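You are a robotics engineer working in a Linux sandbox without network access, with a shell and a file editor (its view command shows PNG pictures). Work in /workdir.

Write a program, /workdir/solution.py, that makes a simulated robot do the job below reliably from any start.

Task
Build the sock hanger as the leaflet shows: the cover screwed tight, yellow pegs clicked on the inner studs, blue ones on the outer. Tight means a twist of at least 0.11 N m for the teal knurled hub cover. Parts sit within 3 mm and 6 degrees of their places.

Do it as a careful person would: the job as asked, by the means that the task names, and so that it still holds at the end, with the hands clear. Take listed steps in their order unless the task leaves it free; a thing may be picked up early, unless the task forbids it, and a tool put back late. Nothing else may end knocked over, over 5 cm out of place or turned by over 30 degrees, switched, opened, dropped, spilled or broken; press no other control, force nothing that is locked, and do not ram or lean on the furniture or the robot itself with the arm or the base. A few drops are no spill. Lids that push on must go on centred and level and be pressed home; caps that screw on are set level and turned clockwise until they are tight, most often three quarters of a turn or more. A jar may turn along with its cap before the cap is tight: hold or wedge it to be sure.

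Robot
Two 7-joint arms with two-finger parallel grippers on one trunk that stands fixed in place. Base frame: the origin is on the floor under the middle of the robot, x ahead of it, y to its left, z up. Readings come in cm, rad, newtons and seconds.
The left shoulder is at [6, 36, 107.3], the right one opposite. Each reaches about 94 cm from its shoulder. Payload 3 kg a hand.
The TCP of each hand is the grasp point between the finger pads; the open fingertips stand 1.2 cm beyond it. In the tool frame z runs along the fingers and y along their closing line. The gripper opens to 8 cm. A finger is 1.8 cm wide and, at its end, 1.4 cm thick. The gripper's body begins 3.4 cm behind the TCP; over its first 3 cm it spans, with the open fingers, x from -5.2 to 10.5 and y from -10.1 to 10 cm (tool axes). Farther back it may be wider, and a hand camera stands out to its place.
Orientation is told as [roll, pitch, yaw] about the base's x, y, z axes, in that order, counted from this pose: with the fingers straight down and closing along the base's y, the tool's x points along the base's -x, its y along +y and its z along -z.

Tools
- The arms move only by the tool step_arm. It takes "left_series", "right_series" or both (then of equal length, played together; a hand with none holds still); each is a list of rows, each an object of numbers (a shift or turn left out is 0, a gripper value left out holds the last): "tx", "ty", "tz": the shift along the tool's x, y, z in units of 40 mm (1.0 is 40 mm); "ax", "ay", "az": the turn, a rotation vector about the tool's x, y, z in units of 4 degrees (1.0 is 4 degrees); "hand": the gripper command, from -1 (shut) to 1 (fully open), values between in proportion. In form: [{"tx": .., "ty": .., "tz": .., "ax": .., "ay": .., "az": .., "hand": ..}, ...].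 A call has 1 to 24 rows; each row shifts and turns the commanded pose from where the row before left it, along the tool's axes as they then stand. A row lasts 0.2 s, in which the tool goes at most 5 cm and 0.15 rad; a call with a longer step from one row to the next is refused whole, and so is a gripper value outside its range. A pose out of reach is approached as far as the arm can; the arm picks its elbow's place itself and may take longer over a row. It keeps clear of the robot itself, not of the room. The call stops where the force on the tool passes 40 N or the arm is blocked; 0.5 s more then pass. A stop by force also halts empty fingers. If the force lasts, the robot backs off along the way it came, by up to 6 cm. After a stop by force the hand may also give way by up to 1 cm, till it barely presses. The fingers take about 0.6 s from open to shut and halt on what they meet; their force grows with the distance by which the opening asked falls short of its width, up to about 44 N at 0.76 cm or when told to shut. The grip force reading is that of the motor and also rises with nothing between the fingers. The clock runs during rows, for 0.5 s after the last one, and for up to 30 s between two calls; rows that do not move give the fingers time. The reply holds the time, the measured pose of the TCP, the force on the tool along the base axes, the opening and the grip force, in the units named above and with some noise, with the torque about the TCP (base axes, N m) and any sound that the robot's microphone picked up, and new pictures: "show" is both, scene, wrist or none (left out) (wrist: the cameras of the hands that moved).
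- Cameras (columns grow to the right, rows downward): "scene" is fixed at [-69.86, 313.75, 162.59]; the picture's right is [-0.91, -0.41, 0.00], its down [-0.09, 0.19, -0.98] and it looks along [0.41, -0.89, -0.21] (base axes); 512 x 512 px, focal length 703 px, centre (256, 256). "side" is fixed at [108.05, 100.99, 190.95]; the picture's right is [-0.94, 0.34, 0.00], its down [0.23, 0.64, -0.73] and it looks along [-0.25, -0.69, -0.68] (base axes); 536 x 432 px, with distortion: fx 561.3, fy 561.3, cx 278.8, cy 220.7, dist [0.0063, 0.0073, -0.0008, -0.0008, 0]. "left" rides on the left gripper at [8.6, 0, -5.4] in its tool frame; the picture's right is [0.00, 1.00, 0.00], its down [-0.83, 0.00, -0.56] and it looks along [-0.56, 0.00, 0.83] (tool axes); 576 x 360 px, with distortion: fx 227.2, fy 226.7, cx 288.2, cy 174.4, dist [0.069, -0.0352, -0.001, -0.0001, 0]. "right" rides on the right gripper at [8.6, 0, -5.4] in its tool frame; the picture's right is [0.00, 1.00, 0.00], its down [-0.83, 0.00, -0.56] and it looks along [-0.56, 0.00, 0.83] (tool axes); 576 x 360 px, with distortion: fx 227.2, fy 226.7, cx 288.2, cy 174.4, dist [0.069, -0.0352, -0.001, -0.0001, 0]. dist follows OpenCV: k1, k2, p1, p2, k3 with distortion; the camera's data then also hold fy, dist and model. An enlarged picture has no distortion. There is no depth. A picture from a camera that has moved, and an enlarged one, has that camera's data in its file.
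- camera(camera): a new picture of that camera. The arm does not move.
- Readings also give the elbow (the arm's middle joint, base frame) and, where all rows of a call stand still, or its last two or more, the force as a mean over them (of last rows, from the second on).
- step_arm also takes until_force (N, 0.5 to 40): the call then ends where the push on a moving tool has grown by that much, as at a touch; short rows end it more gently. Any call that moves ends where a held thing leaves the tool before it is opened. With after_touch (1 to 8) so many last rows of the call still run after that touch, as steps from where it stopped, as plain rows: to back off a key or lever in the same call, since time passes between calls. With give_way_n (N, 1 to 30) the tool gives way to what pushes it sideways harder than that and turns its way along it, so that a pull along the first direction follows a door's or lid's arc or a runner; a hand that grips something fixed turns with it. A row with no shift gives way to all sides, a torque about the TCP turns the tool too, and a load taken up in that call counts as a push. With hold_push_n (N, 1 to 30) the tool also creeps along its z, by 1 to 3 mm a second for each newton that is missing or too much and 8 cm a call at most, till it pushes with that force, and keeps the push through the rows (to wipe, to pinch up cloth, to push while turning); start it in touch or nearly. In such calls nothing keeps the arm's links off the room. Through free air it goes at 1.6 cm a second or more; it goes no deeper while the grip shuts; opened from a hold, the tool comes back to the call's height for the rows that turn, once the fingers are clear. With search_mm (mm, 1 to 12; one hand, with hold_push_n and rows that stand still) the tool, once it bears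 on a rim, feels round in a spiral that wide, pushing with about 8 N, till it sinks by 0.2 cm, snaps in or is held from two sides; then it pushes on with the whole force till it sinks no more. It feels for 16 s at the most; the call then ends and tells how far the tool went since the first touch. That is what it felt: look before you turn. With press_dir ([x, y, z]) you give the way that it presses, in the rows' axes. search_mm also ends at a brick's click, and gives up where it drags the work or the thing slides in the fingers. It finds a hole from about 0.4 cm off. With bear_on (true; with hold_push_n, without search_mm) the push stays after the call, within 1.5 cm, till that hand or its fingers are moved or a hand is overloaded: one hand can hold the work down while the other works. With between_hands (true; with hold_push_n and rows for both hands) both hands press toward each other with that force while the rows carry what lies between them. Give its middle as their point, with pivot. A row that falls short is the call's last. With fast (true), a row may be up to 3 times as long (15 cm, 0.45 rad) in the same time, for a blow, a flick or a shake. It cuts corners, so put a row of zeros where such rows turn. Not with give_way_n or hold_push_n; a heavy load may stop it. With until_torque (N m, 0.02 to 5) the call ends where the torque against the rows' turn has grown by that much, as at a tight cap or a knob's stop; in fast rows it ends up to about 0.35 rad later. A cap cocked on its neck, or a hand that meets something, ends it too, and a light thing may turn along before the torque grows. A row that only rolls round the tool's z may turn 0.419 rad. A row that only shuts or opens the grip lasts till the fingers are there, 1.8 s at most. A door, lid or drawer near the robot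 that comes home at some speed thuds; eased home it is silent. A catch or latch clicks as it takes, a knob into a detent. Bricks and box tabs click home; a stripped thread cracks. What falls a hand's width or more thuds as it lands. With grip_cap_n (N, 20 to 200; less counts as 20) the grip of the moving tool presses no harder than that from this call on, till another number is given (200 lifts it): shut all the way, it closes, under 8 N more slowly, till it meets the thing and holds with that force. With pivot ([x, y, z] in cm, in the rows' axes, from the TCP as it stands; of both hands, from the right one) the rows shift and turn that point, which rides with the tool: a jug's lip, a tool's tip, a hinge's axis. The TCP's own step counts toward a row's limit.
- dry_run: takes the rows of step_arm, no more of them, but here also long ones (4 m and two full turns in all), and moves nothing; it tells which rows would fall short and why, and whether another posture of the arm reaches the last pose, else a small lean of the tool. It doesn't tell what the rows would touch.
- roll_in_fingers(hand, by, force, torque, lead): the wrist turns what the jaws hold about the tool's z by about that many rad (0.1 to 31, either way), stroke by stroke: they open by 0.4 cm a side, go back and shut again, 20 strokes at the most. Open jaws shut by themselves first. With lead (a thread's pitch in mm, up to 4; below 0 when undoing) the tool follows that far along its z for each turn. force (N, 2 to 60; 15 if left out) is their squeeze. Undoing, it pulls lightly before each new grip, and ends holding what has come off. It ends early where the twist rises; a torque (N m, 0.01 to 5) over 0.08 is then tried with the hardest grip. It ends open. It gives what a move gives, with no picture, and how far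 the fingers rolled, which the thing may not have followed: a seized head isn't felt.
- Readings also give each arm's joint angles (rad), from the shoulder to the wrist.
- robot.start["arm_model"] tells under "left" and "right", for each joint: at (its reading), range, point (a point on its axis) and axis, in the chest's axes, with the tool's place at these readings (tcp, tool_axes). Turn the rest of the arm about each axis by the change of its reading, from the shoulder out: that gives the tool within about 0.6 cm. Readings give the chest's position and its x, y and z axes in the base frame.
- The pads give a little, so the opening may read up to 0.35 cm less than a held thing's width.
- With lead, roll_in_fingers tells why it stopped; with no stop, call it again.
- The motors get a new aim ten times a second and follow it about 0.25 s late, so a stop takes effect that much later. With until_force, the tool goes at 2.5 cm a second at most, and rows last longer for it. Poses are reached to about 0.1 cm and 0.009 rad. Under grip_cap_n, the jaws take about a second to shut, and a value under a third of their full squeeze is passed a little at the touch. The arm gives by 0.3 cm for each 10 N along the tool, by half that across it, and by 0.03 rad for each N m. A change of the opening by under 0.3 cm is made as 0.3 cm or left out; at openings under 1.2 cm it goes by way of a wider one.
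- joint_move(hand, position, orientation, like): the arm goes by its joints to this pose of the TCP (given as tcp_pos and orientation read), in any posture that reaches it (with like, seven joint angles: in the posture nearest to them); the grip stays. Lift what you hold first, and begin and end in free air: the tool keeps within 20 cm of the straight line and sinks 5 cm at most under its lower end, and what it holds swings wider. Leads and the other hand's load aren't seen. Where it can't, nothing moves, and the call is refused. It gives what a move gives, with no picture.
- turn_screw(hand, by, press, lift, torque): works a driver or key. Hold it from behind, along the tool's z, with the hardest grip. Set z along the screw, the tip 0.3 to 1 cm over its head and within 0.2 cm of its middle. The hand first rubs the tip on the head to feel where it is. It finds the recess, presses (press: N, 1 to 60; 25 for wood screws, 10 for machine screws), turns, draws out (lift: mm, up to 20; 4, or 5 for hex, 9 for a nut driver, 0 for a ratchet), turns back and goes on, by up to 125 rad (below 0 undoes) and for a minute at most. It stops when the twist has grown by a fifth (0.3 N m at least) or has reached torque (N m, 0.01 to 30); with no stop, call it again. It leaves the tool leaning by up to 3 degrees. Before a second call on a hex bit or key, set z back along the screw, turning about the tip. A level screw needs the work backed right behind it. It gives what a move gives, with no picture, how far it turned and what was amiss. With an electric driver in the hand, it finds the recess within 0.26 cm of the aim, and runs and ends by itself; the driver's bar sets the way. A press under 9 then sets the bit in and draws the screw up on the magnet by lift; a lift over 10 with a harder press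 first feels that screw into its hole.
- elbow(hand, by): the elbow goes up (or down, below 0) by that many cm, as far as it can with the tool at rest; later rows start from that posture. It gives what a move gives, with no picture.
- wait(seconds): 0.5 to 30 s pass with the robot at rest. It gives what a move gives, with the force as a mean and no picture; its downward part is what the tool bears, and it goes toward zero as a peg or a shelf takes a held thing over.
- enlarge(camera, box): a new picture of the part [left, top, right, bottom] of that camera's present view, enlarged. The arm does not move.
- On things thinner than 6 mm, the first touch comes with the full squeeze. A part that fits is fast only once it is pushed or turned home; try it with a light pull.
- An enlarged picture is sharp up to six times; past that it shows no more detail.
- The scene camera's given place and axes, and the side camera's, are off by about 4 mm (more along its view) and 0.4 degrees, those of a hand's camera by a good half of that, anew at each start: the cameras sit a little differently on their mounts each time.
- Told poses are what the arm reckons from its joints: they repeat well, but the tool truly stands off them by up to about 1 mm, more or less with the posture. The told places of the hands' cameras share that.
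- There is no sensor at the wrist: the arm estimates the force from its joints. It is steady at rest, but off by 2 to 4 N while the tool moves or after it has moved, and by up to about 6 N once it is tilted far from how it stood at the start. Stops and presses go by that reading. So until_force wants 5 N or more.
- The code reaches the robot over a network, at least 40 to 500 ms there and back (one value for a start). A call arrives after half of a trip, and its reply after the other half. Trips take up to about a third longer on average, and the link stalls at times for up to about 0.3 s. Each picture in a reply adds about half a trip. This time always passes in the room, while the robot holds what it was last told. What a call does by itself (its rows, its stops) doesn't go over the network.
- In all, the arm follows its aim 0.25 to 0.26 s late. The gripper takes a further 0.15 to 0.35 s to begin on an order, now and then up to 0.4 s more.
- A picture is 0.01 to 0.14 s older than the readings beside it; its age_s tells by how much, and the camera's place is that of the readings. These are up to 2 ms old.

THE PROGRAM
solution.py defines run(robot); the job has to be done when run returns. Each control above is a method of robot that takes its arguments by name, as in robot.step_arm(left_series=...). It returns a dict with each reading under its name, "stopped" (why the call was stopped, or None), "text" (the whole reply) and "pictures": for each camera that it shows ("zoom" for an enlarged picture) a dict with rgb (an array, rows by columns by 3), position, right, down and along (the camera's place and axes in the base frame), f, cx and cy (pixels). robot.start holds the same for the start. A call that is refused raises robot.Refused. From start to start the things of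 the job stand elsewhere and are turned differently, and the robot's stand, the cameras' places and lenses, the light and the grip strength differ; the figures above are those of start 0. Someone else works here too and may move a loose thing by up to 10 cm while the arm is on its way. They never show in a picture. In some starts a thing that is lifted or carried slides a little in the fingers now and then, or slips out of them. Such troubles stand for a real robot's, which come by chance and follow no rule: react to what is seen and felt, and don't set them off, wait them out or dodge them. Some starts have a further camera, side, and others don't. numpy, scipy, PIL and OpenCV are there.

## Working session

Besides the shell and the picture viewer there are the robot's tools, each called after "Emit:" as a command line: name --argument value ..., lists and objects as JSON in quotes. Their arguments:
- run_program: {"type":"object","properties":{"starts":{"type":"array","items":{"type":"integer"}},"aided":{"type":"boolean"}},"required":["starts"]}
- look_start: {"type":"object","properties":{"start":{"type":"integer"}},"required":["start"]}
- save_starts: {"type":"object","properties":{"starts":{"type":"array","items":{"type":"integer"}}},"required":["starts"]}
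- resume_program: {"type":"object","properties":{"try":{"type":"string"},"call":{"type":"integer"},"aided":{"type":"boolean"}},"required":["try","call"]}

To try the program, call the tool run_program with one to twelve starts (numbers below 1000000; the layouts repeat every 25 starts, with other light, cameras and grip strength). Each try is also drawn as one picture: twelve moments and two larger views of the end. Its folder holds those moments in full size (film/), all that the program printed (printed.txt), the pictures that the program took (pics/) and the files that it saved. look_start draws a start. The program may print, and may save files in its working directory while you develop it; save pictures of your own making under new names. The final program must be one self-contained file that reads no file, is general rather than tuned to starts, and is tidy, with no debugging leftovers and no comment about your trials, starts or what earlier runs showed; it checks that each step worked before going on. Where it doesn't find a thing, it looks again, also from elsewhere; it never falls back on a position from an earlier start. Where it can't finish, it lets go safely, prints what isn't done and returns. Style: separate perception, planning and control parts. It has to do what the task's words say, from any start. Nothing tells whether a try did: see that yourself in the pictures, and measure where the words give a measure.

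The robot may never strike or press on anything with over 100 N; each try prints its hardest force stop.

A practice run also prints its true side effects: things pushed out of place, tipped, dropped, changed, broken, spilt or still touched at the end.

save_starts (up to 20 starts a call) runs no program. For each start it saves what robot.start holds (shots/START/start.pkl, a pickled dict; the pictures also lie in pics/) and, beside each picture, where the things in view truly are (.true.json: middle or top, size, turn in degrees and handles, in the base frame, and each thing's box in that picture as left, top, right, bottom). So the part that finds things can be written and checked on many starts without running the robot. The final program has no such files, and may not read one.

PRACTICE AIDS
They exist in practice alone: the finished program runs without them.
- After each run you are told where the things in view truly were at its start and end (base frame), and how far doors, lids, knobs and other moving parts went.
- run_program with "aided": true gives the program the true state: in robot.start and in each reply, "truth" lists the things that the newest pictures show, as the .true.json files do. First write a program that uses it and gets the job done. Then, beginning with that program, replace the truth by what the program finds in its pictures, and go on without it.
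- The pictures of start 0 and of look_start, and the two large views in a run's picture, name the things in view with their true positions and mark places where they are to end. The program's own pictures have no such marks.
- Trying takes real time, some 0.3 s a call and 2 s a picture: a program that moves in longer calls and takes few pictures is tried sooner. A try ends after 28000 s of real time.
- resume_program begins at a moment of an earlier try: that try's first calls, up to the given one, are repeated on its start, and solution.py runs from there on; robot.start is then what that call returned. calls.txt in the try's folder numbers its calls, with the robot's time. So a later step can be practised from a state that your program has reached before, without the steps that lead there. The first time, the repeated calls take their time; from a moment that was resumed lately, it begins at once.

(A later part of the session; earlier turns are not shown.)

View /tmp/m032.png

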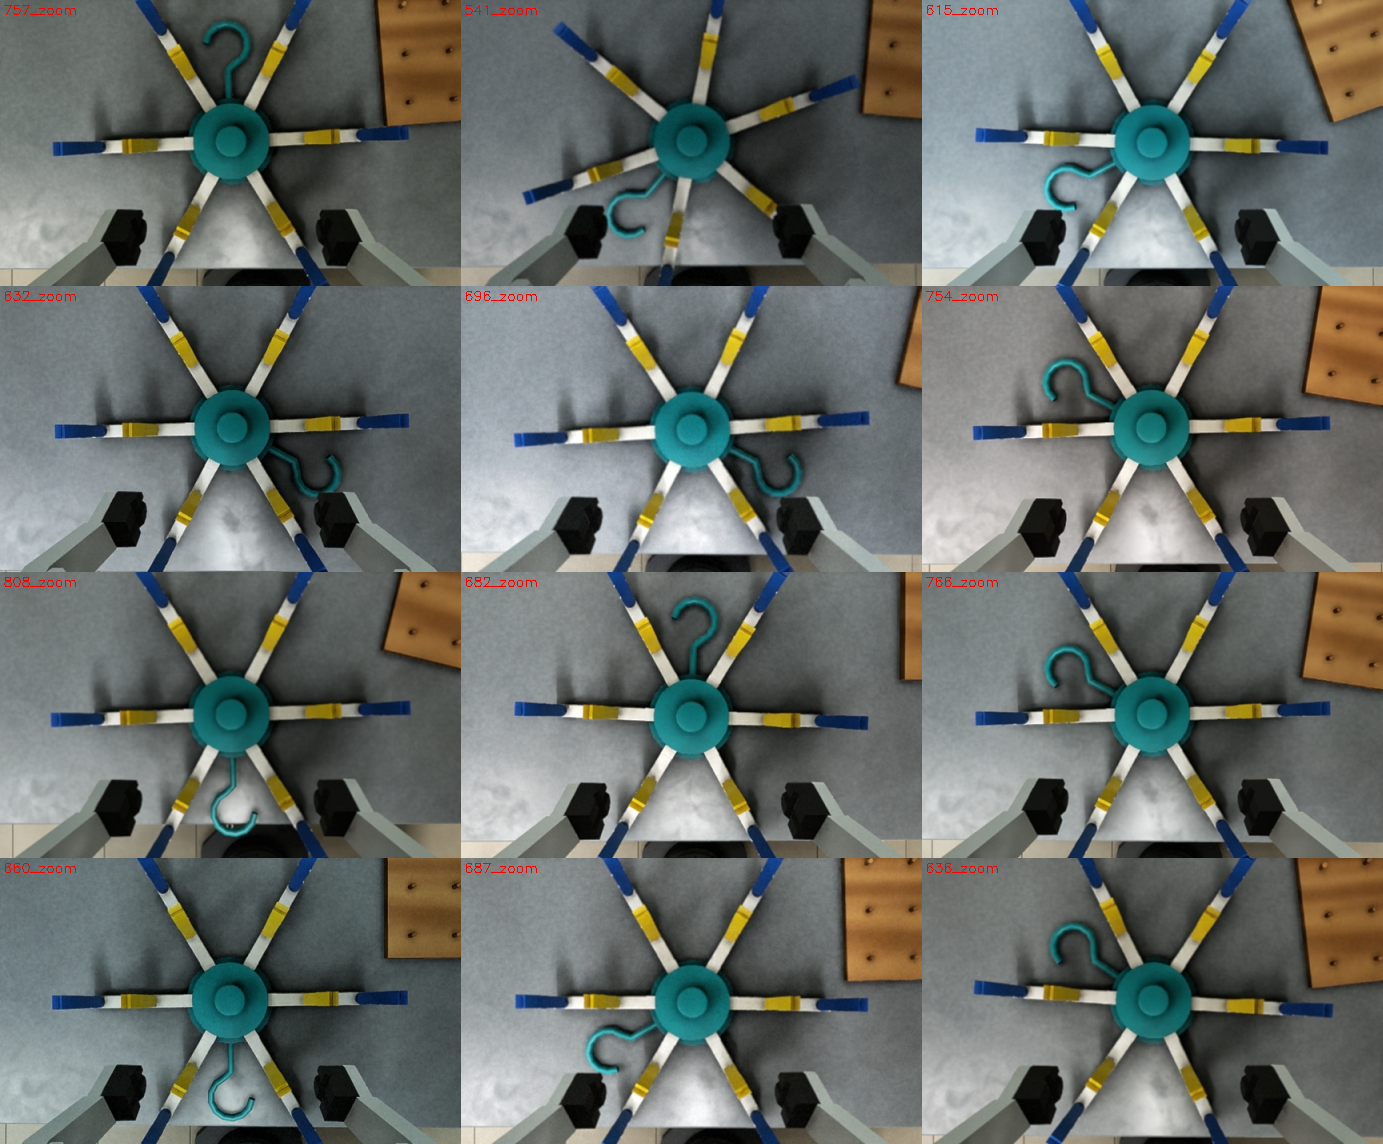

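Emit:
run_program --starts '[524,800,801,802,803,804,805,806,807,808,809,810]' --aided false

```text
start 524: the program ran to its end; ended at 1097 s after 651 calls; force stops 0; side effects: none; picture: runs/033_start524/film.png
truly, at the start (base frame, cm): teal hanger hub middle [76.2, 5.3, 75.3], turned -120.0 degrees; white hanger arm middle [56.7, 22.5, 75.1], turned -95.0 degrees; white hanger arm middle [63.7, 30.0, 75.1], turned -87.0 degrees; white hanger arm middle [69.8, 25.0, 75.1], turned -103.0 degrees; white hanger arm middle [75.2, 30.4, 75.1], turned -88.0 degrees; white hanger arm middle [89.3, 30.6, 75.1], turned -95.0 degrees; white hanger arm middle [82.1, 35.0, 75.1], turned -92.0 degrees; teal knurled hub cover middle [63.5, -15.1, 75.0], turned -89.0 degrees; yellow hanger peg middle [72.4, -19.5, 78.0], turned -69.0 degrees; yellow hanger peg middle [83.0, -31.5, 78.0], turned -69.0 degrees; yellow hanger peg middle [76.1, -28.8, 78.0], turned -69.0 degrees; yellow hanger peg middle [79.4, -22.2, 78.0], turned -69.0 degrees; yellow hanger peg middle [84.5, -20.2, 78.0], turned -69.0 degrees; yellow hanger peg middle [86.3, -24.8, 78.0], turned -69.0 degrees; blue hanger peg middle [74.2, -24.2, 78.0], turned -69.0 degrees; blue hanger peg middle [77.9, -33.5, 78.0], turned -69.0 degrees
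truly, at the end (base frame, cm): teal hanger hub middle [64.5, 6.0, 75.3], turned 90.0 degrees; white hanger arm middle [76.8, 10.6, 75.1], turned 30.0 degrees; white hanger arm middle [61.3, 10.5, 75.1], turned 150.0 degrees; white hanger arm middle [69.1, 15.0, 75.1], turned 90.0 degrees; white hanger arm middle [61.3, 1.5, 75.1], turned -149.0 degrees; white hanger arm middle [69.1, -2.9, 75.1], turned -90.0 degrees; white hanger arm middle [76.9, 1.4, 75.1], turned -31.0 degrees; teal knurled hub cover middle [69.1, 6.0, 76.4], turned -154.0 degrees; yellow hanger peg middle [76.7, 1.5, 78.6], turned 150.0 degrees; yellow hanger peg middle [61.4, 10.4, 78.6], turned 149.0 degrees; yellow hanger peg middle [76.7, 10.5, 78.6], turned -150.0 degrees; yellow hanger peg middle [69.1, 14.8, 78.6], turned 90.0 degrees; yellow hanger peg middle [69.1, -2.7, 78.6], turned 90.0 degrees; yellow hanger peg middle [61.5, 1.6, 78.6], turned -149.0 degrees; blue hanger peg middle [56.4, 13.4, 78.6], turned 150.0 degrees; blue hanger peg middle [81.7, -1.4, 78.6], turned -30.0 degrees
The sock hanger is built.

start 800: the program ran to its end; ended at 1110 s after 656 calls; force stops 0; side effects: none; picture: runs/033_start800/film.png
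truly, at the start (base frame, cm): teal hanger hub middle [77.4, 3.6, 75.3], turned -72.0 degrees; white hanger arm middle [62.2, 22.3, 75.1], turned -91.0 degrees; white hanger arm middle [66.2, 24.1, 75.1], turned -82.0 degrees; white hanger arm middle [71.2, 25.5, 75.1], turned -82.0 degrees; white hanger arm middle [75.8, 24.6, 75.1], turned -97.0 degrees; white hanger arm middle [91.2, 29.2, 75.1], turned -103.0 degrees; white hanger arm middle [84.0, 30.8, 75.1], turned -79.0 degrees; teal knurled hub cover middle [59.2, -28.6, 75.0], turned -84.0 degrees; yellow hanger peg middle [70.8, -27.6, 78.0], turned -62.0 degrees; yellow hanger peg middle [82.7, -38.3, 78.0], turned -62.0 degrees; yellow hanger peg middle [75.5, -36.4, 78.0], turned -62.0 degrees; yellow hanger peg middle [78.0, -29.5, 78.0], turned -62.0 degrees; yellow hanger peg middle [82.8, -26.9, 78.0], turned -62.0 degrees; yellow hanger peg middle [85.2, -31.3, 78.0], turned -62.0 degrees; blue hanger peg middle [73.1, -32.0, 78.0], turned -62.0 degrees; blue hanger peg middle [77.8, -40.9, 78.0], turned -62.0 degrees
truly, at the end (base frame, cm): teal hanger hub middle [69.3, 6.0, 75.3], turned -29.0 degrees; white hanger arm middle [59.3, 6.5, 75.1], turned 150.0 degrees; white hanger arm middle [74.8, 6.6, 75.1], turned 30.0 degrees; white hanger arm middle [67.2, -6.9, 75.1], turned -89.0 degrees; white hanger arm middle [59.3, -2.5, 75.1], turned -149.0 degrees; white hanger arm middle [67.0, 11.0, 75.1], turned 90.0 degrees; white hanger arm middle [74.9, -2.4, 75.1], turned -29.0 degrees; teal knurled hub cover middle [67.1, 2.0, 76.4], turned 12.0 degrees; yellow hanger peg middle [74.7, -2.3, 78.6], turned -29.0 degrees; yellow hanger peg middle [74.7, 6.5, 78.6], turned 31.0 degrees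; yellow hanger peg middle [67.3, -6.7, 78.6], turned -89.0 degrees; yellow hanger peg middle [59.4, 6.4, 78.6], turned -29.0 degrees; yellow hanger peg middle [67.0, 10.8, 78.6], turned -89.0 degrees; yellow hanger peg middle [59.5, -2.4, 78.6], turned 32.0 degrees; blue hanger peg middle [54.4, 9.3, 78.6], turned 151.0 degrees; blue hanger peg middle [67.4, -12.5, 78.6], turned 91.0 degrees
Looking the table over again: the cover part is not in the jaws.
Looking the table over again: the blue part is not in the jaws.
The sock hanger is built.

start 801: the program ran to its end; ended at 1303 s after 749 calls; force stops 0; side effects: none; picture: runs/033_start801/film.png
truly, at the start (base frame, cm): teal hanger hub middle [73.0, 1.2, 75.3], turned -71.0 degrees; white hanger arm middle [58.4, 32.1, 75.1], turned -90.0 degrees; white hanger arm middle [66.9, 30.7, 75.1], turned -86.0 degrees; white hanger arm middle [70.9, 32.3, 75.1], turned -89.0 degrees; white hanger arm middle [74.7, 26.9, 75.1], turned -92.0 degrees; white hanger arm middle [79.7, 31.7, 75.1], turned -97.0 degrees; white hanger arm middle [88.4, 17.4, 75.1], turned -76.0 degrees; teal knurled hub cover middle [60.8, -23.4, 75.0], turned -73.0 degrees; yellow hanger peg middle [74.5, -11.9, 78.0], turned -90.0 degrees; yellow hanger peg middle [79.9, -26.9, 78.0], turned -90.0 degrees; yellow hanger peg middle [74.4, -21.9, 78.0], turned -90.0 degrees; yellow hanger peg middle [79.9, -16.9, 78.0], turned -90.0 degrees; yellow hanger peg middle [85.4, -17.0, 78.0], turned -90.0 degrees; yellow hanger peg middle [85.4, -22.0, 78.0], turned -90.0 degrees; blue hanger peg middle [74.4, -16.9, 78.0], turned -90.0 degrees; blue hanger peg middle [74.4, -26.9, 78.0], turned -90.0 degrees
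truly, at the end (base frame, cm): teal hanger hub middle [69.5, 11.8, 75.3], turned -32.0 degrees; white hanger arm middle [67.4, 17.0, 75.1], turned 88.0 degrees; white hanger arm middle [66.7, -1.0, 75.1], turned -91.0 degrees; white hanger arm middle [75.1, 12.1, 75.1], turned 27.0 degrees; white hanger arm middle [74.6, 3.1, 75.1], turned -32.0 degrees; white hanger arm middle [59.0, 3.8, 75.1], turned -152.0 degrees; white hanger arm middle [59.5, 12.9, 75.1], turned 147.0 degrees; teal knurled hub cover middle [67.0, 8.0, 76.4], turned 116.0 degrees; yellow hanger peg middle [74.5, 3.2, 78.6], turned -32.0 degrees; yellow hanger peg middle [59.2, 3.9, 78.6], turned 28.0 degrees; yellow hanger peg middle [74.9, 12.0, 78.6], turned 27.0 degrees; yellow hanger peg middle [66.7, -0.8, 78.6], turned 89.0 degrees; yellow hanger peg middle [59.6, 12.8, 78.6], turned 148.0 degrees; yellow hanger peg middle [67.4, 16.8, 78.6], turned 88.0 degrees; blue hanger peg middle [54.1, 1.1, 78.6], turned -153.0 degrees; blue hanger peg middle [54.8, 15.9, 78.6], turned 146.0 degrees
Looking the table over again: the arm part is not in the jaws.
Looking the table over again: the arm part is not where it was.
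Looking the table over again: the arm part is not in the jaws.
Looking the table over again: the blue part is not in the jaws.
The sock hanger is built.

start 802: the program ran to its end; ended at 1219 s after 716 calls; force stops 0; side effects: none; picture: runs/033_start802/film.png
truly, at the start (base frame, cm): teal hanger hub middle [70.1, -2.1, 75.3], turned -113.0 degrees; white hanger arm middle [62.1, 31.4, 75.1], turned -89.0 degrees; white hanger arm middle [60.4, 15.6, 75.1], turned -86.0 degrees; white hanger arm middle [71.8, 24.0, 75.1], turned -87.0 degrees; white hanger arm middle [76.5, 27.8, 75.1], turned -84.0 degrees; white hanger arm middle [91.3, 22.4, 75.1], turned -75.0 degrees; white hanger arm middle [80.9, 21.8, 75.1], turned -86.0 degrees; teal knurled hub cover middle [61.8, -22.5, 75.0], turned -67.0 degrees; yellow hanger peg middle [73.6, -24.4, 78.0], turned -90.0 degrees; yellow hanger peg middle [79.0, -39.4, 78.0], turned -90.0 degrees; yellow hanger peg middle [73.6, -34.4, 78.0], turned -90.0 degrees; yellow hanger peg middle [79.1, -29.4, 78.0], turned -90.0 degrees; yellow hanger peg middle [84.6, -29.5, 78.0], turned -90.0 degrees; yellow hanger peg middle [84.6, -34.5, 78.0], turned -90.0 degrees; blue hanger peg middle [73.6, -29.4, 78.0], turned -90.0 degrees; blue hanger peg middle [73.5, -39.4, 78.0], turned -90.0 degrees
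truly, at the end (base frame, cm): teal hanger hub middle [64.4, 5.8, 75.3], turned 33.0 degrees; white hanger arm middle [67.5, -7.0, 75.1], turned -86.0 degrees; white hanger arm middle [74.5, 6.8, 75.1], turned 32.0 degrees; white hanger arm middle [74.9, -2.2, 75.1], turned -28.0 degrees; white hanger arm middle [58.9, 6.1, 75.1], turned 153.0 degrees; white hanger arm middle [59.4, -3.0, 75.1], turned -146.0 degrees; white hanger arm middle [66.3, 11.0, 75.1], turned 94.0 degrees; teal knurled hub cover middle [66.9, 2.0, 76.4], turned -159.0 degrees; yellow hanger peg middle [74.3, 6.7, 78.6], turned 32.0 degrees; yellow hanger peg middle [67.5, -6.8, 78.6], turned 94.0 degrees; yellow hanger peg middle [66.3, 10.8, 78.6], turned 94.0 degrees; yellow hanger peg middle [59.6, -2.9, 78.6], turned 34.0 degrees; yellow hanger peg middle [74.7, -2.1, 78.6], turned -28.0 degrees; yellow hanger peg middle [59.1, 6.0, 78.6], turned 153.0 degrees; blue hanger peg middle [53.9, 8.6, 78.6], turned -26.0 degrees; blue hanger peg middle [79.8, -4.8, 78.6], turned -28.0 degrees
The sock hanger is built.

start 803: the program ran to its end; ended at 1343 s after 632 calls; force stops 0; side effects: none; picture: runs/033_start803/film.png
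truly, at the start (base frame, cm): teal hanger hub middle [68.4, -0.1, 75.3], turned -88.0 degrees; white hanger arm middle [59.3, 22.8, 75.1], turned -68.0 degrees; white hanger arm middle [66.8, 26.3, 75.1], turned -95.0 degrees; white hanger arm middle [71.6, 29.3, 75.1], turned -93.0 degrees; white hanger arm middle [75.0, 31.0, 75.1], turned -90.0 degrees; white hanger arm middle [93.0, 25.2, 75.1], turned -68.0 degrees; white hanger arm middle [85.6, 26.6, 75.1], turned -75.0 degrees; teal knurled hub cover middle [59.8, -22.3, 75.0], turned -105.0 degrees; yellow hanger peg middle [77.0, -13.3, 78.0], turned -110.0 degrees; yellow hanger peg middle [76.9, -29.3, 78.0], turned -110.0 degrees; yellow hanger peg middle [73.5, -22.7, 78.0], turned -110.0 degrees; yellow hanger peg middle [80.4, -19.9, 78.0], turned -110.0 degrees; yellow hanger peg middle [85.6, -21.8, 78.0], turned -110.0 degrees; yellow hanger peg middle [83.8, -26.5, 78.0], turned -110.0 degrees; blue hanger peg middle [75.2, -18.0, 78.0], turned -110.0 degrees; blue hanger peg middle [71.8, -27.4, 78.0], turned -110.0 degrees
truly, at the end (base frame, cm): teal hanger hub middle [67.0, 11.1, 75.3], turned 27.0 degrees; white hanger arm middle [77.1, 11.0, 75.1], turned 26.0 degrees; white hanger arm middle [76.6, 2.0, 75.1], turned -33.0 degrees; white hanger arm middle [61.6, 11.9, 75.1], turned 147.0 degrees; white hanger arm middle [69.6, 16.0, 75.1], turned 87.0 degrees; white hanger arm middle [68.5, -2.0, 75.1], turned -93.0 degrees; white hanger arm middle [61.1, 3.0, 75.1], turned -153.0 degrees; teal knurled hub cover middle [69.1, 7.0, 76.4], turned 87.0 degrees; yellow hanger peg middle [76.9, 10.9, 78.6], turned 26.0 degrees; yellow hanger peg middle [68.5, -1.8, 78.6], turned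 87.0 degrees; yellow hanger peg middle [69.5, 15.8, 78.6], turned 87.0 degrees; yellow hanger peg middle [76.4, 2.1, 78.6], turned -33.0 degrees; yellow hanger peg middle [61.2, 3.0, 78.6], turned -152.0 degrees; yellow hanger peg middle [61.7, 11.8, 78.6], turned -33.0 degrees; blue hanger peg middle [68.1, -7.6, 78.6], turned -94.0 degrees; blue hanger peg middle [81.3, -1.1, 78.6], turned -34.0 degrees
Looking the table over again: the cover part is not in the jaws.
The sock hanger is built.

start 804: the program ran to its end; ended at 1163 s after 676 calls; force stops 0; side effects: none; picture: runs/033_start804/film.png
truly, at the start (base frame, cm): teal hanger hub middle [75.3, -6.0, 75.3], turned -80.0 degrees; white hanger arm middle [55.3, 26.0, 75.1], turned -84.0 degrees; white hanger arm middle [64.9, 29.7, 75.1], turned -94.0 degrees; white hanger arm middle [70.8, 21.5, 75.1], turned -88.0 degrees; white hanger arm middle [76.3, 25.6, 75.1], turned -95.0 degrees; white hanger arm middle [81.3, 32.0, 75.1], turned -87.0 degrees; white hanger arm middle [87.2, 21.2, 75.1], turned -98.0 degrees; teal knurled hub cover middle [63.2, -21.0, 75.0], turned -80.0 degrees; yellow hanger peg middle [77.8, -19.7, 78.0], turned -99.0 degrees; yellow hanger peg middle [80.9, -35.4, 78.0], turned -99.0 degrees; yellow hanger peg middle [76.3, -29.6, 78.0], turned -99.0 degrees; yellow hanger peg middle [82.5, -25.5, 78.0], turned -99.0 degrees; yellow hanger peg middle [87.9, -26.4, 78.0], turned -99.0 degrees; yellow hanger peg middle [87.1, -31.3, 78.0], turned -99.0 degrees; blue hanger peg middle [77.0, -24.7, 78.0], turned -99.0 degrees; blue hanger peg middle [75.5, -34.6, 78.0], turned -99.0 degrees
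truly, at the end (base frame, cm): teal hanger hub middle [62.4, 1.7, 75.3], turned 95.0 degrees; white hanger arm middle [58.8, 5.9, 75.1], turned 156.0 degrees; white hanger arm middle [59.7, -3.1, 75.1], turned -144.0 degrees; white hanger arm middle [66.3, 11.1, 75.1], turned 95.0 degrees; white hanger arm middle [74.4, 7.2, 75.1], turned 35.0 degrees; white hanger arm middle [75.2, -1.7, 75.1], turned -26.0 degrees; white hanger arm middle [67.9, -6.9, 75.1], turned -84.0 degrees; teal knurled hub cover middle [67.0, 2.1, 76.4], turned -124.0 degrees; yellow hanger peg middle [66.3, 10.9, 78.6], turned 96.0 degrees; yellow hanger peg middle [59.0, 5.8, 78.6], turned 155.0 degrees; yellow hanger peg middle [75.0, -1.7, 78.6], turned 155.0 degrees; yellow hanger peg middle [59.8, -3.0, 78.6], turned 35.0 degrees; yellow hanger peg middle [74.2, 7.1, 78.6], turned -146.0 degrees; yellow hanger peg middle [67.9, -6.7, 78.6], turned 96.0 degrees; blue hanger peg middle [53.7, 8.2, 78.6], turned 155.0 degrees; blue hanger peg middle [55.1, -6.3, 78.6], turned -145.0 degrees
The sock hanger is built.

start 805: the program ran to its end; ended at 2965 s after 1365 calls; force stops 1, the hardest at 40 N; side effects: none; picture: runs/033_start805/film.png
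truly, at the start (base frame, cm): teal hanger hub middle [79.1, -0.5, 75.3], turned -82.0 degrees; white hanger arm middle [57.6, 32.6, 75.1], turned -86.0 degrees; white hanger arm middle [64.0, 24.4, 75.1], turned -83.0 degrees; white hanger arm middle [71.6, 22.8, 75.1], turned -94.0 degrees; white hanger arm middle [76.5, 29.7, 75.1], turned -93.0 degrees; white hanger arm middle [90.4, 23.5, 75.1], turned -92.0 degrees; white hanger arm middle [83.0, 30.3, 75.1], turned -89.0 degrees; teal knurled hub cover middle [60.5, -30.1, 75.0], turned -82.0 degrees; yellow hanger peg middle [70.7, -19.7, 78.0], turned -51.0 degrees; yellow hanger peg middle [84.4, -28.0, 78.0], turned -51.0 degrees; yellow hanger peg middle [77.0, -27.5, 78.0], turned -51.0 degrees; yellow hanger peg middle [78.1, -20.2, 78.0], turned -51.0 degrees; yellow hanger peg middle [82.4, -16.7, 78.0], turned -51.0 degrees; yellow hanger peg middle [85.6, -20.6, 78.0], turned -51.0 degrees; blue hanger peg middle [73.9, -23.6, 78.0], turned -51.0 degrees; blue hanger peg middle [80.1, -31.4, 78.0], turned -51.0 degrees
truly, at the end (base frame, cm): teal hanger hub middle [63.4, 8.0, 75.3], turned 87.0 degrees; white hanger arm middle [60.0, 3.6, 75.1], turned -153.0 degrees; white hanger arm middle [76.0, 11.9, 75.1], turned 27.0 degrees; white hanger arm middle [68.4, 16.7, 75.1], turned 87.0 degrees; white hanger arm middle [60.5, 12.7, 75.1], turned 147.0 degrees; white hanger arm middle [67.5, -1.2, 75.1], turned -93.0 degrees; white hanger arm middle [75.6, 2.8, 75.1], turned -33.0 degrees; teal knurled hub cover middle [68.0, 7.7, 76.4], turned -134.0 degrees; yellow hanger peg middle [60.6, 12.6, 78.6], turned 147.0 degrees; yellow hanger peg middle [67.6, -1.0, 78.6], turned -92.0 degrees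; yellow hanger peg middle [68.4, 16.5, 78.6], turned 20.0 degrees; yellow hanger peg middle [75.4, 2.9, 78.6], turned 147.0 degrees; yellow hanger peg middle [75.8, 11.8, 78.6], turned 28.0 degrees; yellow hanger peg middle [60.2, 3.7, 78.6], turned -153.0 degrees; blue hanger peg middle [80.3, -0.2, 78.6], turned -33.0 degrees; blue hanger peg middle [81.0, 14.4, 78.6], turned 27.0 degrees
Looking the table over again: the arm part is not where it was.
Looking the table over again: the yellow part is not where it was.
Looking the table over again: the yellow part is not where it was.
Looking the table over again: the yellow part is not where it was.
Looking the table over again: the yellow part is not where it was.
Looking the table over again: the yellow part is not where it was.
Looking the table over again: the yellow part is not in the jaws.
Looking the table over again: the yellow part is not where it was.
The sock hanger is built.

start 806: the program ran to its end; ended at 1127 s after 649 calls; force stops 0; side effects: none; picture: runs/033_start806/film.png
truly, at the start (base frame, cm): teal hanger hub middle [76.1, -2.8, 75.3], turned -120.0 degrees; white hanger arm middle [57.3, 22.4, 75.1], turned -83.0 degrees; white hanger arm middle [63.6, 28.8, 75.1], turned -106.0 degrees; white hanger arm middle [69.7, 30.1, 75.1], turned -84.0 degrees; white hanger arm middle [75.5, 27.9, 75.1], turned -78.0 degrees; white hanger arm middle [80.8, 30.3, 75.1], turned -92.0 degrees; white hanger arm middle [85.5, 30.5, 75.1], turned -90.0 degrees; teal knurled hub cover middle [59.8, -23.1, 75.0], turned -58.0 degrees; yellow hanger peg middle [71.6, -26.2, 78.0], turned -82.0 degrees; yellow hanger peg middle [79.2, -40.3, 78.0], turned -82.0 degrees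; yellow hanger peg middle [73.1, -36.1, 78.0], turned -82.0 degrees; yellow hanger peg middle [77.8, -30.4, 78.0], turned -82.0 degrees; yellow hanger peg middle [83.2, -29.6, 78.0], turned -82.0 degrees; yellow hanger peg middle [84.0, -34.5, 78.0], turned -82.0 degrees; blue hanger peg middle [72.4, -31.1, 78.0], turned -82.0 degrees; blue hanger peg middle [73.8, -41.0, 78.0], turned -82.0 degrees
truly, at the end (base frame, cm): teal hanger hub middle [71.7, 2.1, 75.3], turned -86.0 degrees; white hanger arm middle [59.1, 5.9, 75.1], turned 153.0 degrees; white hanger arm middle [59.6, -3.1, 75.1], turned -146.0 degrees; white hanger arm middle [75.2, -2.2, 75.1], turned -26.0 degrees; white hanger arm middle [67.7, -7.2, 75.1], turned -86.0 degrees; white hanger arm middle [74.6, 6.8, 75.1], turned 33.0 degrees; white hanger arm middle [66.7, 10.8, 75.1], turned 92.0 degrees; teal knurled hub cover middle [67.1, 1.8, 76.4], turned 89.0 degrees; yellow hanger peg middle [59.3, 5.8, 78.6], turned -26.0 degrees; yellow hanger peg middle [74.4, 6.7, 78.6], turned 33.0 degrees; yellow hanger peg middle [67.7, -7.0, 78.6], turned -86.0 degrees; yellow hanger peg middle [75.0, -2.1, 78.6], turned -27.0 degrees; yellow hanger peg middle [66.7, 10.6, 78.6], turned -88.0 degrees; yellow hanger peg middle [59.8, -3.0, 78.6], turned -146.0 degrees; blue hanger peg middle [66.4, 16.3, 78.6], turned -88.0 degrees; blue hanger peg middle [79.2, 9.9, 78.6], turned 34.0 degrees
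Looking the table over again: the arm part is not where it was.
The sock hanger is built.

start 807: the program ran to its end; ended at 1620 s after 844 calls; force stops 0; side effects: none; picture: runs/033_start807/film.png
truly, at the start (base frame, cm): teal hanger hub middle [77.6, 4.7, 75.3], turned -82.0 degrees; white hanger arm middle [59.2, 26.2, 75.1], turned -87.0 degrees; white hanger arm middle [65.5, 20.0, 75.1], turned -107.0 degrees; white hanger arm middle [71.1, 33.4, 75.1], turned -91.0 degrees; white hanger arm middle [74.5, 33.3, 75.1], turned -89.0 degrees; white hanger arm middle [91.3, 28.1, 75.1], turned -83.0 degrees; white hanger arm middle [79.7, 24.2, 75.1], turned -74.0 degrees; teal knurled hub cover middle [59.9, -22.2, 75.0], turned -69.0 degrees; yellow hanger peg middle [72.4, -17.7, 78.0], turned -88.0 degrees; yellow hanger peg middle [78.4, -32.5, 78.0], turned -88.0 degrees; yellow hanger peg middle [72.7, -27.7, 78.0], turned -88.0 degrees; yellow hanger peg middle [78.0, -22.5, 78.0], turned -88.0 degrees; yellow hanger peg middle [83.5, -22.3, 78.0], turned -88.0 degrees; yellow hanger peg middle [83.7, -27.3, 78.0], turned -88.0 degrees; blue hanger peg middle [72.5, -22.7, 78.0], turned -88.0 degrees; blue hanger peg middle [72.9, -32.7, 78.0], turned -88.0 degrees
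truly, at the end (base frame, cm): teal hanger hub middle [71.7, 2.9, 75.3], turned -92.0 degrees; white hanger arm middle [59.2, -1.3, 75.1], turned -152.0 degrees; white hanger arm middle [66.9, -6.0, 75.1], turned -91.0 degrees; white hanger arm middle [75.0, 7.3, 75.1], turned 29.0 degrees; white hanger arm middle [59.4, 7.7, 75.1], turned 148.0 degrees; white hanger arm middle [67.4, 12.0, 75.1], turned 89.0 degrees; white hanger arm middle [74.7, -1.7, 75.1], turned -32.0 degrees; teal knurled hub cover middle [67.1, 3.0, 76.4], turned 71.0 degrees; yellow hanger peg middle [59.6, 7.6, 78.6], turned -32.0 degrees; yellow hanger peg middle [67.4, 11.8, 78.6], turned 88.0 degrees; yellow hanger peg middle [59.3, -1.2, 78.6], turned -152.0 degrees; yellow hanger peg middle [74.5, -1.6, 78.6], turned -33.0 degrees; yellow hanger peg middle [74.8, 7.2, 78.6], turned 28.0 degrees; yellow hanger peg middle [66.9, -5.8, 78.6], turned -88.0 degrees; blue hanger peg middle [66.8, -11.6, 78.6], turned 89.0 degrees; blue hanger peg middle [79.9, 10.0, 78.6], turned 28.0 degrees
Looking the table over again: the yellow part is not in the jaws.
Looking the table over again: the yellow part is not in the jaws.
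Looking the table over again: the yellow part is not in the jaws.
Looking the table over again: the blue part is not in the jaws.
The sock hanger is built.

start 808: the program ran to its end; ended at 1052 s after 622 calls; force stops 0; side effects: none; picture: runs/033_start808/film.png
truly, at the start (base frame, cm): teal hanger hub middle [72.7, 5.6, 75.3], turned -113.0 degrees; white hanger arm middle [57.2, 22.8, 75.1], turned -104.0 degrees; white hanger arm middle [63.0, 29.8, 75.1], turned -81.0 degrees; white hanger arm middle [69.8, 26.0, 75.1], turned -90.0 degrees; white hanger arm middle [74.4, 23.8, 75.1], turned -87.0 degrees; white hanger arm middle [79.5, 32.7, 75.1], turned -91.0 degrees; white hanger arm middle [84.7, 32.3, 75.1], turned -110.0 degrees; teal knurled hub cover middle [65.0, -15.0, 75.0], turned -70.0 degrees; yellow hanger peg middle [76.2, -23.7, 78.0], turned -90.0 degrees; yellow hanger peg middle [81.8, -38.7, 78.0], turned -90.0 degrees; yellow hanger peg middle [76.3, -33.7, 78.0], turned -90.0 degrees; yellow hanger peg middle [81.8, -28.7, 78.0], turned -90.0 degrees; yellow hanger peg middle [87.3, -28.7, 78.0], turned -90.0 degrees; yellow hanger peg middle [87.3, -33.7, 78.0], turned -90.0 degrees; blue hanger peg middle [76.3, -28.7, 78.0], turned -90.0 degrees; blue hanger peg middle [76.3, -38.7, 78.0], turned -90.0 degrees
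truly, at the end (base frame, cm): teal hanger hub middle [64.3, 6.1, 75.3], turned 89.0 degrees; white hanger arm middle [61.2, 10.7, 75.1], turned 149.0 degrees; white hanger arm middle [61.1, 1.6, 75.1], turned -150.0 degrees; white hanger arm middle [76.8, 10.5, 75.1], turned 29.0 degrees; white hanger arm middle [69.0, 15.1, 75.1], turned 90.0 degrees; white hanger arm middle [76.7, 1.4, 75.1], turned -30.0 degrees; white hanger arm middle [68.9, -2.9, 75.1], turned -90.0 degrees; teal knurled hub cover middle [68.9, 6.0, 76.4], turned -136.0 degrees; yellow hanger peg middle [69.0, 14.9, 78.6], turned 91.0 degrees; yellow hanger peg middle [76.5, 1.5, 78.6], turned 150.0 degrees; yellow hanger peg middle [61.4, 10.6, 78.6], turned 149.0 degrees; yellow hanger peg middle [76.6, 10.4, 78.6], turned 29.0 degrees; yellow hanger peg middle [68.9, -2.7, 78.6], turned 89.0 degrees; yellow hanger peg middle [61.2, 1.7, 78.6], turned -151.0 degrees; blue hanger peg middle [81.7, 13.2, 78.6], turned -151.0 degrees; blue hanger peg middle [56.2, -1.2, 78.6], turned -151.0 degrees
The sock hanger is built.

start 809: the program ran to its end; ended at 1177 s after 696 calls; force stops 0; side effects: none; picture: runs/033_start809/film.png
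truly, at the start (base frame, cm): teal hanger hub middle [80.7, 5.1, 75.3], turned -111.0 degrees; white hanger arm middle [59.2, 16.7, 75.1], turned -72.0 degrees; white hanger arm middle [62.4, 32.4, 75.1], turned -81.0 degrees; white hanger arm middle [70.1, 31.0, 75.1], turned -98.0 degrees; white hanger arm middle [76.4, 28.4, 75.1], turned -87.0 degrees; white hanger arm middle [91.2, 27.0, 75.1], turned -77.0 degrees; white hanger arm middle [84.1, 28.8, 75.1], turned -87.0 degrees; teal knurled hub cover middle [60.2, -24.3, 75.0], turned -114.0 degrees; yellow hanger peg middle [72.3, -18.8, 78.0], turned -76.0 degrees; yellow hanger peg middle [81.3, -31.9, 78.0], turned -76.0 degrees; yellow hanger peg middle [74.8, -28.5, 78.0], turned -76.0 degrees; yellow hanger peg middle [78.9, -22.2, 78.0], turned -76.0 degrees; yellow hanger peg middle [84.2, -20.9, 78.0], turned -76.0 degrees; yellow hanger peg middle [85.4, -25.7, 78.0], turned -76.0 degrees; blue hanger peg middle [73.5, -23.6, 78.0], turned -76.0 degrees; blue hanger peg middle [76.0, -33.3, 78.0], turned -76.0 degrees
truly, at the end (base frame, cm): teal hanger hub middle [62.3, 1.7, 75.3], turned 91.0 degrees; white hanger arm middle [66.8, 10.8, 75.1], turned 90.0 degrees; white hanger arm middle [59.3, -2.8, 75.1], turned -149.0 degrees; white hanger arm middle [59.1, 6.2, 75.1], turned 151.0 degrees; white hanger arm middle [74.6, 6.4, 75.1], turned 30.0 degrees; white hanger arm middle [67.1, -7.2, 75.1], turned -88.0 degrees; white hanger arm middle [74.8, -2.5, 75.1], turned -29.0 degrees; teal knurled hub cover middle [66.9, 1.8, 76.4], turned -153.0 degrees; yellow hanger peg middle [74.6, -2.4, 78.6], turned 151.0 degrees; yellow hanger peg middle [59.4, -2.7, 78.6], turned -149.0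 degrees; yellow hanger peg middle [66.8, 10.6, 78.6], turned 89.0 degrees; yellow hanger peg middle [59.3, 6.1, 78.6], turned 150.0 degrees; yellow hanger peg middle [67.1, -7.0, 78.6], turned 92.0 degrees; yellow hanger peg middle [74.5, 6.3, 78.6], turned 30.0 degrees; blue hanger peg middle [67.3, -12.8, 78.6], turned 91.0 degrees; blue hanger peg middle [54.3, 8.9, 78.6], turned -30.0 degrees
Looking the table over again: the blue part is not in the jaws.
Looking the table over again: the blue part is not where it was.
The sock hanger is built.

start 810: the program ran to its end; ended at 1111 s after 659 calls; force stops 0; side effects: none; picture: runs/033_start810/film.png
truly, at the start (base frame, cm): teal hanger hub middle [77.0, 2.8, 75.3], turned -69.0 degrees; white hanger arm middle [58.6, 31.9, 75.1], turned -123.0 degrees; white hanger arm middle [66.4, 28.0, 75.1], turned -83.0 degrees; white hanger arm middle [71.5, 24.1, 75.1], turned -95.0 degrees; white hanger arm middle [76.4, 30.3, 75.1], turned -92.0 degrees; white hanger arm middle [81.8, 31.4, 75.1], turned -92.0 degrees; white hanger arm middle [90.4, 19.9, 75.1], turned -88.0 degrees; teal knurled hub cover middle [68.1, -15.3, 75.0], turned -96.0 degrees; yellow hanger peg middle [73.6, -26.3, 78.0], turned -97.0 degrees; yellow hanger peg middle [77.3, -41.8, 78.0], turned -97.0 degrees; yellow hanger peg middle [72.5, -36.2, 78.0], turned -97.0 degrees; yellow hanger peg middle [78.5, -31.9, 78.0], turned -97.0 degrees; yellow hanger peg middle [84.0, -32.5, 78.0], turned -97.0 degrees; yellow hanger peg middle [83.4, -37.5, 78.0], turned -97.0 degrees; blue hanger peg middle [73.0, -31.2, 78.0], turned -97.0 degrees; blue hanger peg middle [71.9, -41.2, 78.0], turned -97.0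 degrees
truly, at the end (base frame, cm): teal hanger hub middle [73.5, 6.0, 75.3], turned -90.0 degrees; white hanger arm middle [61.1, 10.6, 75.1], turned 149.0 degrees; white hanger arm middle [61.1, 1.5, 75.1], turned -151.0 degrees; white hanger arm middle [68.9, -3.0, 75.1], turned -90.0 degrees; white hanger arm middle [76.7, 1.6, 75.1], turned -29.0 degrees; white hanger arm middle [76.7, 10.5, 75.1], turned 30.0 degrees; white hanger arm middle [68.9, 15.0, 75.1], turned 91.0 degrees; teal knurled hub cover middle [68.9, 6.0, 76.4], turned 26.0 degrees; yellow hanger peg middle [68.9, -2.8, 78.6], turned -91.0 degrees; yellow hanger peg middle [61.3, 10.5, 78.6], turned -30.0 degrees; yellow hanger peg middle [76.6, 1.7, 78.6], turned -30.0 degrees; yellow hanger peg middle [61.3, 1.6, 78.6], turned -151.0 degrees; yellow hanger peg middle [68.9, 14.8, 78.6], turned -90.0 degrees; yellow hanger peg middle [76.5, 10.4, 78.6], turned 30.0 degrees; blue hanger peg middle [56.2, -1.2, 78.6], turned 30.0 degrees; blue hanger peg middle [68.9, -8.6, 78.6], turned -90.0 degrees
Looking the table over again: the arm part is not where it was.
The sock hanger is built.
```

```bash
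cd /workdir; ls runs/033_start805/pics | wc -l; f=$(ls runs/033_start805/pics/*_zoom.png | sort -t/ -k4 -n | tail -1); echo $f; cp $f /tmp/l805.png; cat src/55_handling.py
```

```text
762
runs/033_start805/pics/1427_zoom.png
class Sighting:
    """How a kind of part is looked for close up: how far off it may be, and what counts as seen."""

    def __init__(self, spans, sigma, least):
        self.spans, self.sigma, self.least = spans, sigma, least

    def fit(self, shape, pose, view, basis, blockers=()):
        start = search_pose(shape, pose, [view], self.spans, 0.11, blockers, basis)
        fits = [fit_pose(shape, start, [view], self.sigma, blockers=blockers, basis=basis)]
        if fits[0].support < 0.8:
            fits.append(fit_pose(shape, pose, [view], self.sigma, blockers=blockers, basis=basis))
        return max(fits, key=lambda fit: fit.support)


# A resting part may be off along the table; a held one slides between the pads and tips about their line;
# a fitted peg may lean on its stud.
RESTING = {
    "hub": Sighting((0.9, 0.9, 0, 0, 0, 0.1), (1, 1, 0.25, 0, 0, 0.2), 0.55),
    "arm": Sighting((0.7, 0.7, 0, 0, 0, 0.08), (2, 2, 0.05, 0, 0, 0.3), 0.62),
    "cover": Sighting((0.9, 0.9, 0, 0, 0, 0), ROUND, 0.55),
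    **dict.fromkeys(STUDS, Sighting((0.7, 0.7, 0, 0, 0, 0.1), (1, 1, 0.05, 0.01, 0.01, 0.2), 0.5)),
}
HELD = Sighting((0.55, 0, 0.33, 0, 0.2, 0), (0.3, 0.1, 0.12, 0.01, 0.08, 0.015), 0.45)
SEATED = {
    "arm": Sighting((0, 0, 0, 0, 0, 0), (0.3, 0.3, 0.3, 0.02, 0.05, 0.05), 0.45),
    **dict.fromkeys(STUDS, Sighting((0.3, 0.3, 0, 0.16, 0, 0), (0.3, 0.3, 0.2, 0.08, 0.05, 0.1), 0.45)),
}


class Handler:
    """Looking at things, taking them and putting them down."""

    # Camera places over the table as (x, y to the hand's own side); the later rounds look from elsewhere.
    SURVEY_ROUNDS = (((82, 21), (65, 21)), ((80, 42), (70, 42), (70, 4)), ((80, 10), (74, 30), (62, 8)))
    SURVEY_HEIGHT, HOVER, HOLD_DOWN = 108.0, 5.5, 24.0

    def __init__(self, robot):
        self.rig, self.bench = Rig(robot), Bench()
        self.setbacks = 0

    def fitter(self, kind):
        return self.rig.left if kind == "arm" else self.rig.right

    # Getting about

    def travel(self, hand, goal, opening=None):
        """Goes to a pose over whatever stands in the way, by way of the parking place if the posture needs it."""
        bench, carried = self.bench, hand.load and hand.load.thing
        points = gripper_cloud(round(max(hand.width, opening or 0) + 0.1, 1))
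        if carried:
            own = hanger_points(bench, np.eye(4)) if carried is bench.hub else carried.shape.cloud
            points = np.vstack([points, apply(hand.load.held, own)])
        terrain = Terrain(bench, bench.things(carried), 1.2)
        self.make_way(hand)
        if hand.twisted and not carried:
            self.park(hand)
        for _ in range(2):
            route = plan_route(hand.reach, hand.pose, goal, points, terrain)
            arrived = hand.move(*route, step=3.5 if carried else 4.5, opening=opening)
            if carried:
                self.check_grip(hand)
            if arrived:
                return
            if self.rig.reading["stopped"] or carried is bench.hub:
                break
            self.park(hand)
        raise Mishap(f"the {hand.side} hand did not get to where it was sent")

    def rise(self, hand, level):
        if hand.position[2] < level:
            hand.move(shifted(hand.pose, z=level - hand.position[2]), step=3)

    def park(self, hand):
        place = np.array([58.0, 64.0 * hand.reach.sign, self.SURVEY_HEIGHT - 6])
        pose = tool_pose(place, hand.reach.middle_yaw(place) - 0.6 * hand.reach.sign)
        if np.linalg.norm(hand.position - place) > 3:
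            self.rise(hand, place[2] - 8)
            hand.move(pose)
        if abs(hand.read("joint angles")[2]) > 0.5 or np.linalg.norm(hand.position - place) > 3:
            hand.untwist(pose)

    def make_way(self, hand):
        for other in self.rig.hands:
            if other is not hand and not other.pressing:
                self.park(other)

    def face(self, hand, point, turn, lean, distance, opening):
        """Aims the camera at a point, the wrist so far from its middle, and a little otherwise after each setback."""
        yaw = hand.reach.middle_yaw(point) + turn * hand.reach.sign + (0.0, 0.15, -0.3, 0.3, -0.15)[self.setbacks % 5]
        pose = shifted(vantage(point, yaw, lean, distance), *heading(yaw))
        self.travel(hand, plan_view(self.bench, hand.reach, pose, opening), opening)

    # Looking

    def survey_views(self, places):
        views = []
        for hand in sorted(self.rig.hands, key=lambda hand: abs(hand.position[1])):
            self.make_way(hand)
            self.rise(hand, self.SURVEY_HEIGHT - 14)
            for x, y in places:
                place = np.array([x, y * hand.reach.sign, self.SURVEY_HEIGHT])
                hand.move(vantage(place, math.pi, 0.6, 0), opening=FULL_OPENING)
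                views.append(hand.picture())
        return views

    def take_stock(self):
        """Finds the hub and the parts still to be fitted; from more places while some are missing or mishaps recur."""
        bench, views, untouched = self.bench, [], not any(hand.last_grip for hand in self.rig.hands)
        for count, places in enumerate(self.SURVEY_ROUNDS, 1):
            views += self.survey_views(places)
            enough = count >= min(self.setbacks, len(self.SURVEY_ROUNDS))
            if enough and bench.read(Survey(views, bench.table), untouched):
                return
        if bench.hub is None:
            raise Mishap("the hub is not to be seen")

    def examine(self, hunch):
        """Looks at a glimpsed part from three sides to find out how it lies."""
        bench, spot = self.bench, np.append(hunch.middle[:2], self.bench.table)
        if bench.missing(hunch.kind):
            fitter = self.fitter(hunch.kind)
            hand = min(self.rig.hands, key=lambda hand: math.dist(hand.reach.shoulder, spot) - 6 * (hand is fitter))
            half, views = 8 if hunch.kind == "arm" else 6, []
            for turn in (1.9, 0.0, -1.9):
                self.face(hand, spot + UP, turn, 0.15, 22, FULL_OPENING)
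                views.append(hand.close_up(spot + box(-half, half, -half, half, 1, 1), 0))
            known = [thing for thing in bench.things() if thing not in bench.hunches]
            fit = Scan(views, hunch, known, bench.table).fit()
            if fit.support > 0.55 and fit.count > 150:
                bench.admit(Thing(hunch.kind, fit.pose))
        bench.hunches.remove(hunch)

    def overview(self):
        """Finds how the covered hanger is turned and how its arms lie."""
        bench, hand = self.bench, self.rig.right
        self.travel(hand, hand.reach.drawn_in(vantage(bench.hub.pose[:3, 3], math.pi, 0.6, 27)), FULL_OPENING)
        view = hand.close_up(apply(bench.hub.pose, ring(STAR_RADIUS, 1)), 0.5)
        self.locate_cover(view)
        if not bench.read_hanger(view):
            raise Mishap("the hanger does not look as it should")

    def locate(self, thing, view, blockers=()):
        """Corrects the pose of a resting thing from a close picture."""
        if thing is self.bench.hub and not self.bench.vacant("cover"):
            self.locate_cover(view)
            return
        sighting, basis = RESTING[thing.kind], inverse(thing.pose) @ frame(thing.middle)
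        fit = sighting.fit(thing.shape, thing.pose, view, basis, self.bench.blockers(thing) + list(blockers))
        if fit.support < sighting.least:
            self.bench.forget(thing)
            self.bench.doubts.append(thing.middle)
            raise Mishap(f"the {thing.kind} part is not where it was")
        thing.pose = fit.pose

    def locate_cover(self, view):
        cover = self.bench.read_cover(view)
        if cover is None:
            self.bench.filled.discard(("cover", 0))
            raise Mishap("the cover is not where it was")
        return cover

    def locate_load(self, hand):
        """Corrects the pose of the load in the jaws; returns it as something that hides what lies behind."""
        load = hand.load
        points = apply(load.held, load.thing.shape.corners)
        view = hand.close_up(apply(hand.pose, points[points[:, 0] > -4]), 0.7)
        fit = HELD.fit(load.thing.shape, view.tool @ load.held, view, inverse(load.held))
        if fit.support < HELD.least:
            raise Mishap(f"the {load.thing.kind} part has shifted in the jaws")
        load.held = inverse(view.tool) @ fit.pose
        return [(load.thing.shape, fit.pose)]

    def calibrate(self, hand):
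        """Finds how the camera sits on its mount, from pictures of the hub from four sides."""
        hub = self.bench.hub
        views, poses = [], []
        for turn, lean in ((1.9, 0.0), (0.5, -0.25), (-0.9, 0.0), (-2.1, 0.45)):
            self.face(hand, hub.pose[:3, 3] + UP, turn, lean, 16, 5.0)
            views.append(hand.close_up(hub.corners, 0.9))
            self.locate(hub, views[-1])
            poses.append(hub.pose)
        mount, hub.pose = fit_mount(HUB, poses, views, hand.mount)
        if rate_pose(HUB, hub.pose, views, self.bench.blockers(hub)).support < 0.65:
            raise Mishap("the pictures of the hub do not agree")
        if any(other.calibrated for other in self.rig.hands):
            hand.bias = hand.bias + (0, 0, self.bench.table - hub.pose[2, 3])
            hub.pose = shifted(hub.pose, z=self.bench.table - hub.pose[2, 3])
        self.bench.table, hand.mount, hand.calibrated = hub.pose[2, 3], mount, True

    # Taking and putting down

    def check_grip(self, hand):
        if not hand.holding:
            raise Mishap(f"the {hand.load.thing.kind} part is not in the jaws")

    def approach(self, plan):
        """Goes over the thing and looks at it close up; tells whether the plan still holds."""
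        hand, thing, grip = plan.hand, plan.thing, plan.grip
        hand.last_grip, before = grip, thing.pose
        self.travel(hand, shifted(grip.at_start(thing), z=self.HOVER), grip.opening)
        self.locate(thing, hand.close_up(thing.corners, 0.9))
        distance, angle = gap(before, thing.pose)
        return distance < 0.9 and angle < 0.12 and hand.reach.slack(grip.at_start(thing)) > 0.4

    def take(self, planner):
        """Grips a thing as planned, planning anew if it lies otherwise than thought; returns the plan, or None."""
        for plan in itertools.islice(iter(planner, None), 4):
            if self.approach(plan):
                self.close_on(plan.hand, plan.thing, plan.grip)
                return plan
        return None

    def close_on(self, hand, thing, grip):
        target = grip.at_start(thing)
        self.bench.forget(thing)
        if not hand.move(shifted(target, z=2.5), target, step=1.5, until_force=11):
            raise Mishap(f"the fingers met something over the {thing.kind} part")
        error = target[:3, 3] - hand.position
        if np.linalg.norm(error) > 0.16:
            hand.nudge(*(0.8 * error))
        hand.open(0)
        hand.load = Load(thing, inverse(hand.pose) @ thing.squared, grip)
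        self.check_grip(hand)

    def let_go(self, hand, lift=3.5):
        opening = min(max(hand.load.grip.opening, hand.width + 1.0), FULL_OPENING)
        hand.load = None
        hand.open(opening)
        hand.move(shifted(hand.pose, z=lift), step=2)

    def put_down(self, hand, goal):
        """Puts the load down at a pose and looks whether it has stayed there."""
        thing, tool = hand.load.thing, hand.tool_for(goal @ hand.load.grip.release)
        self.travel(hand, shifted(tool, z=0.8))
        hand.lower(shifted(tool, z=-0.03))
        thing.pose = goal
        if thing is not self.bench.hub:
            self.bench.loose.append(thing)
        self.let_go(hand, self.HOVER)
        self.locate(thing, hand.close_up(thing.corners, 0.9))

    def set_down(self, hand):
        """Lowers whatever is in the jaws till it bears on something, and lets go."""
        if hand.width > 0.2:
            hand.lower(shifted(hand.pose, z=min(self.bench.table + 1.5 - hand.position[2], 0)))
        self.let_go(hand)

    def unload(self, hand):
        """Lays a loose part in a sound grip aside; anything else is let go where it is."""
        thing, grip = hand.load.thing, hand.load.grip
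        try:
            if hand.holding and thing is not self.bench.hub and self.bench.missing(thing.kind):
                hand.move(shifted(hand.pose, z=4), step=2)
                thing.pose = hand.pose @ inverse(grip.pose)
                plan = plan_aside(self.bench, [hand], self.fitter(thing.kind), thing, [grip])
                if plan:
                    self.put_down(hand, plan.goal)
        finally:
            if hand.load:
                self.set_down(hand)

    def transfer(self, planner):
        """Takes a thing and puts it down as planned; tells whether there was a way."""
        plan = self.take(planner)
        if plan:
            self.put_down(plan.hand, plan.goal)
        return plan is not None

    def set_aside(self, thing):
        """Lays a loose thing where it is out of the way and within easy reach; tells whether there was a way."""
        fitter, grips = self.fitter(thing.kind), CARRY_GRIPS[thing.kind]
        return self.transfer(lambda: plan_aside(self.bench, self.rig.hands, fitter, thing, grips))

    def carry_hanger(self, goals):
        """Brings the hanger to one of the goals and tells whether there was a way; what leant on it is in doubt."""
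        bench = self.bench
        leaning = [thing for thing in bench.crowd() if bench.astray(thing)]
        if not self.transfer(lambda: plan_carrying(bench, self.rig.hands, goals)):
            return False
        for thing in leaning:
            bench.doubt(thing)
        return True

    def shove(self, thing):
        """Pushes a stray arm or peg a little way with the shut fingers; tells whether there was a way."""
        plan = self.bench.astray(thing) and plan_shove(self.bench, self.rig.hands, thing)
        if not plan:
            return False
        hand, start, end = plan
        self.travel(hand, shifted(start, z=self.HOVER), 0.0)
        self.locate(thing, hand.close_up(thing.corners, 0.9))
        hand.move(start, end, step=0.8, until_force=8)
        hand.move(shifted(hand.pose, z=self.HOVER), step=2)
        thing.pose = shifted(thing.pose, *(end - start)[:3, 3] / 2)
        self.bench.doubt(thing)
        return True

    @contextlib.contextmanager
    def hub_held(self, hand, yaw):
        """Keeps the hanger still, the shut fingers pressing on the cover's knob."""
        self.travel(hand, tool_pose(self.bench.hub.pose[:3, 3] + 6.5 * UP, yaw), knob_grip(yaw).opening)
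        cover = self.locate_cover(hand.close_up(self.bench.hub.corners, 0.5))
        hand.open(0)
        hand.lower(tool_pose(cover.pose[:3, 3] + (COVER_TOP + FINGERTIP) * UP, yaw))
        give, hand.pressing = hand.press(self.HOLD_DOWN, bear_on=True), True
        try:
            yield
        finally:
            hand.pressing = False
            hand.ease_off(give)
            hand.move(shifted(hand.pose, z=4), step=1)
```

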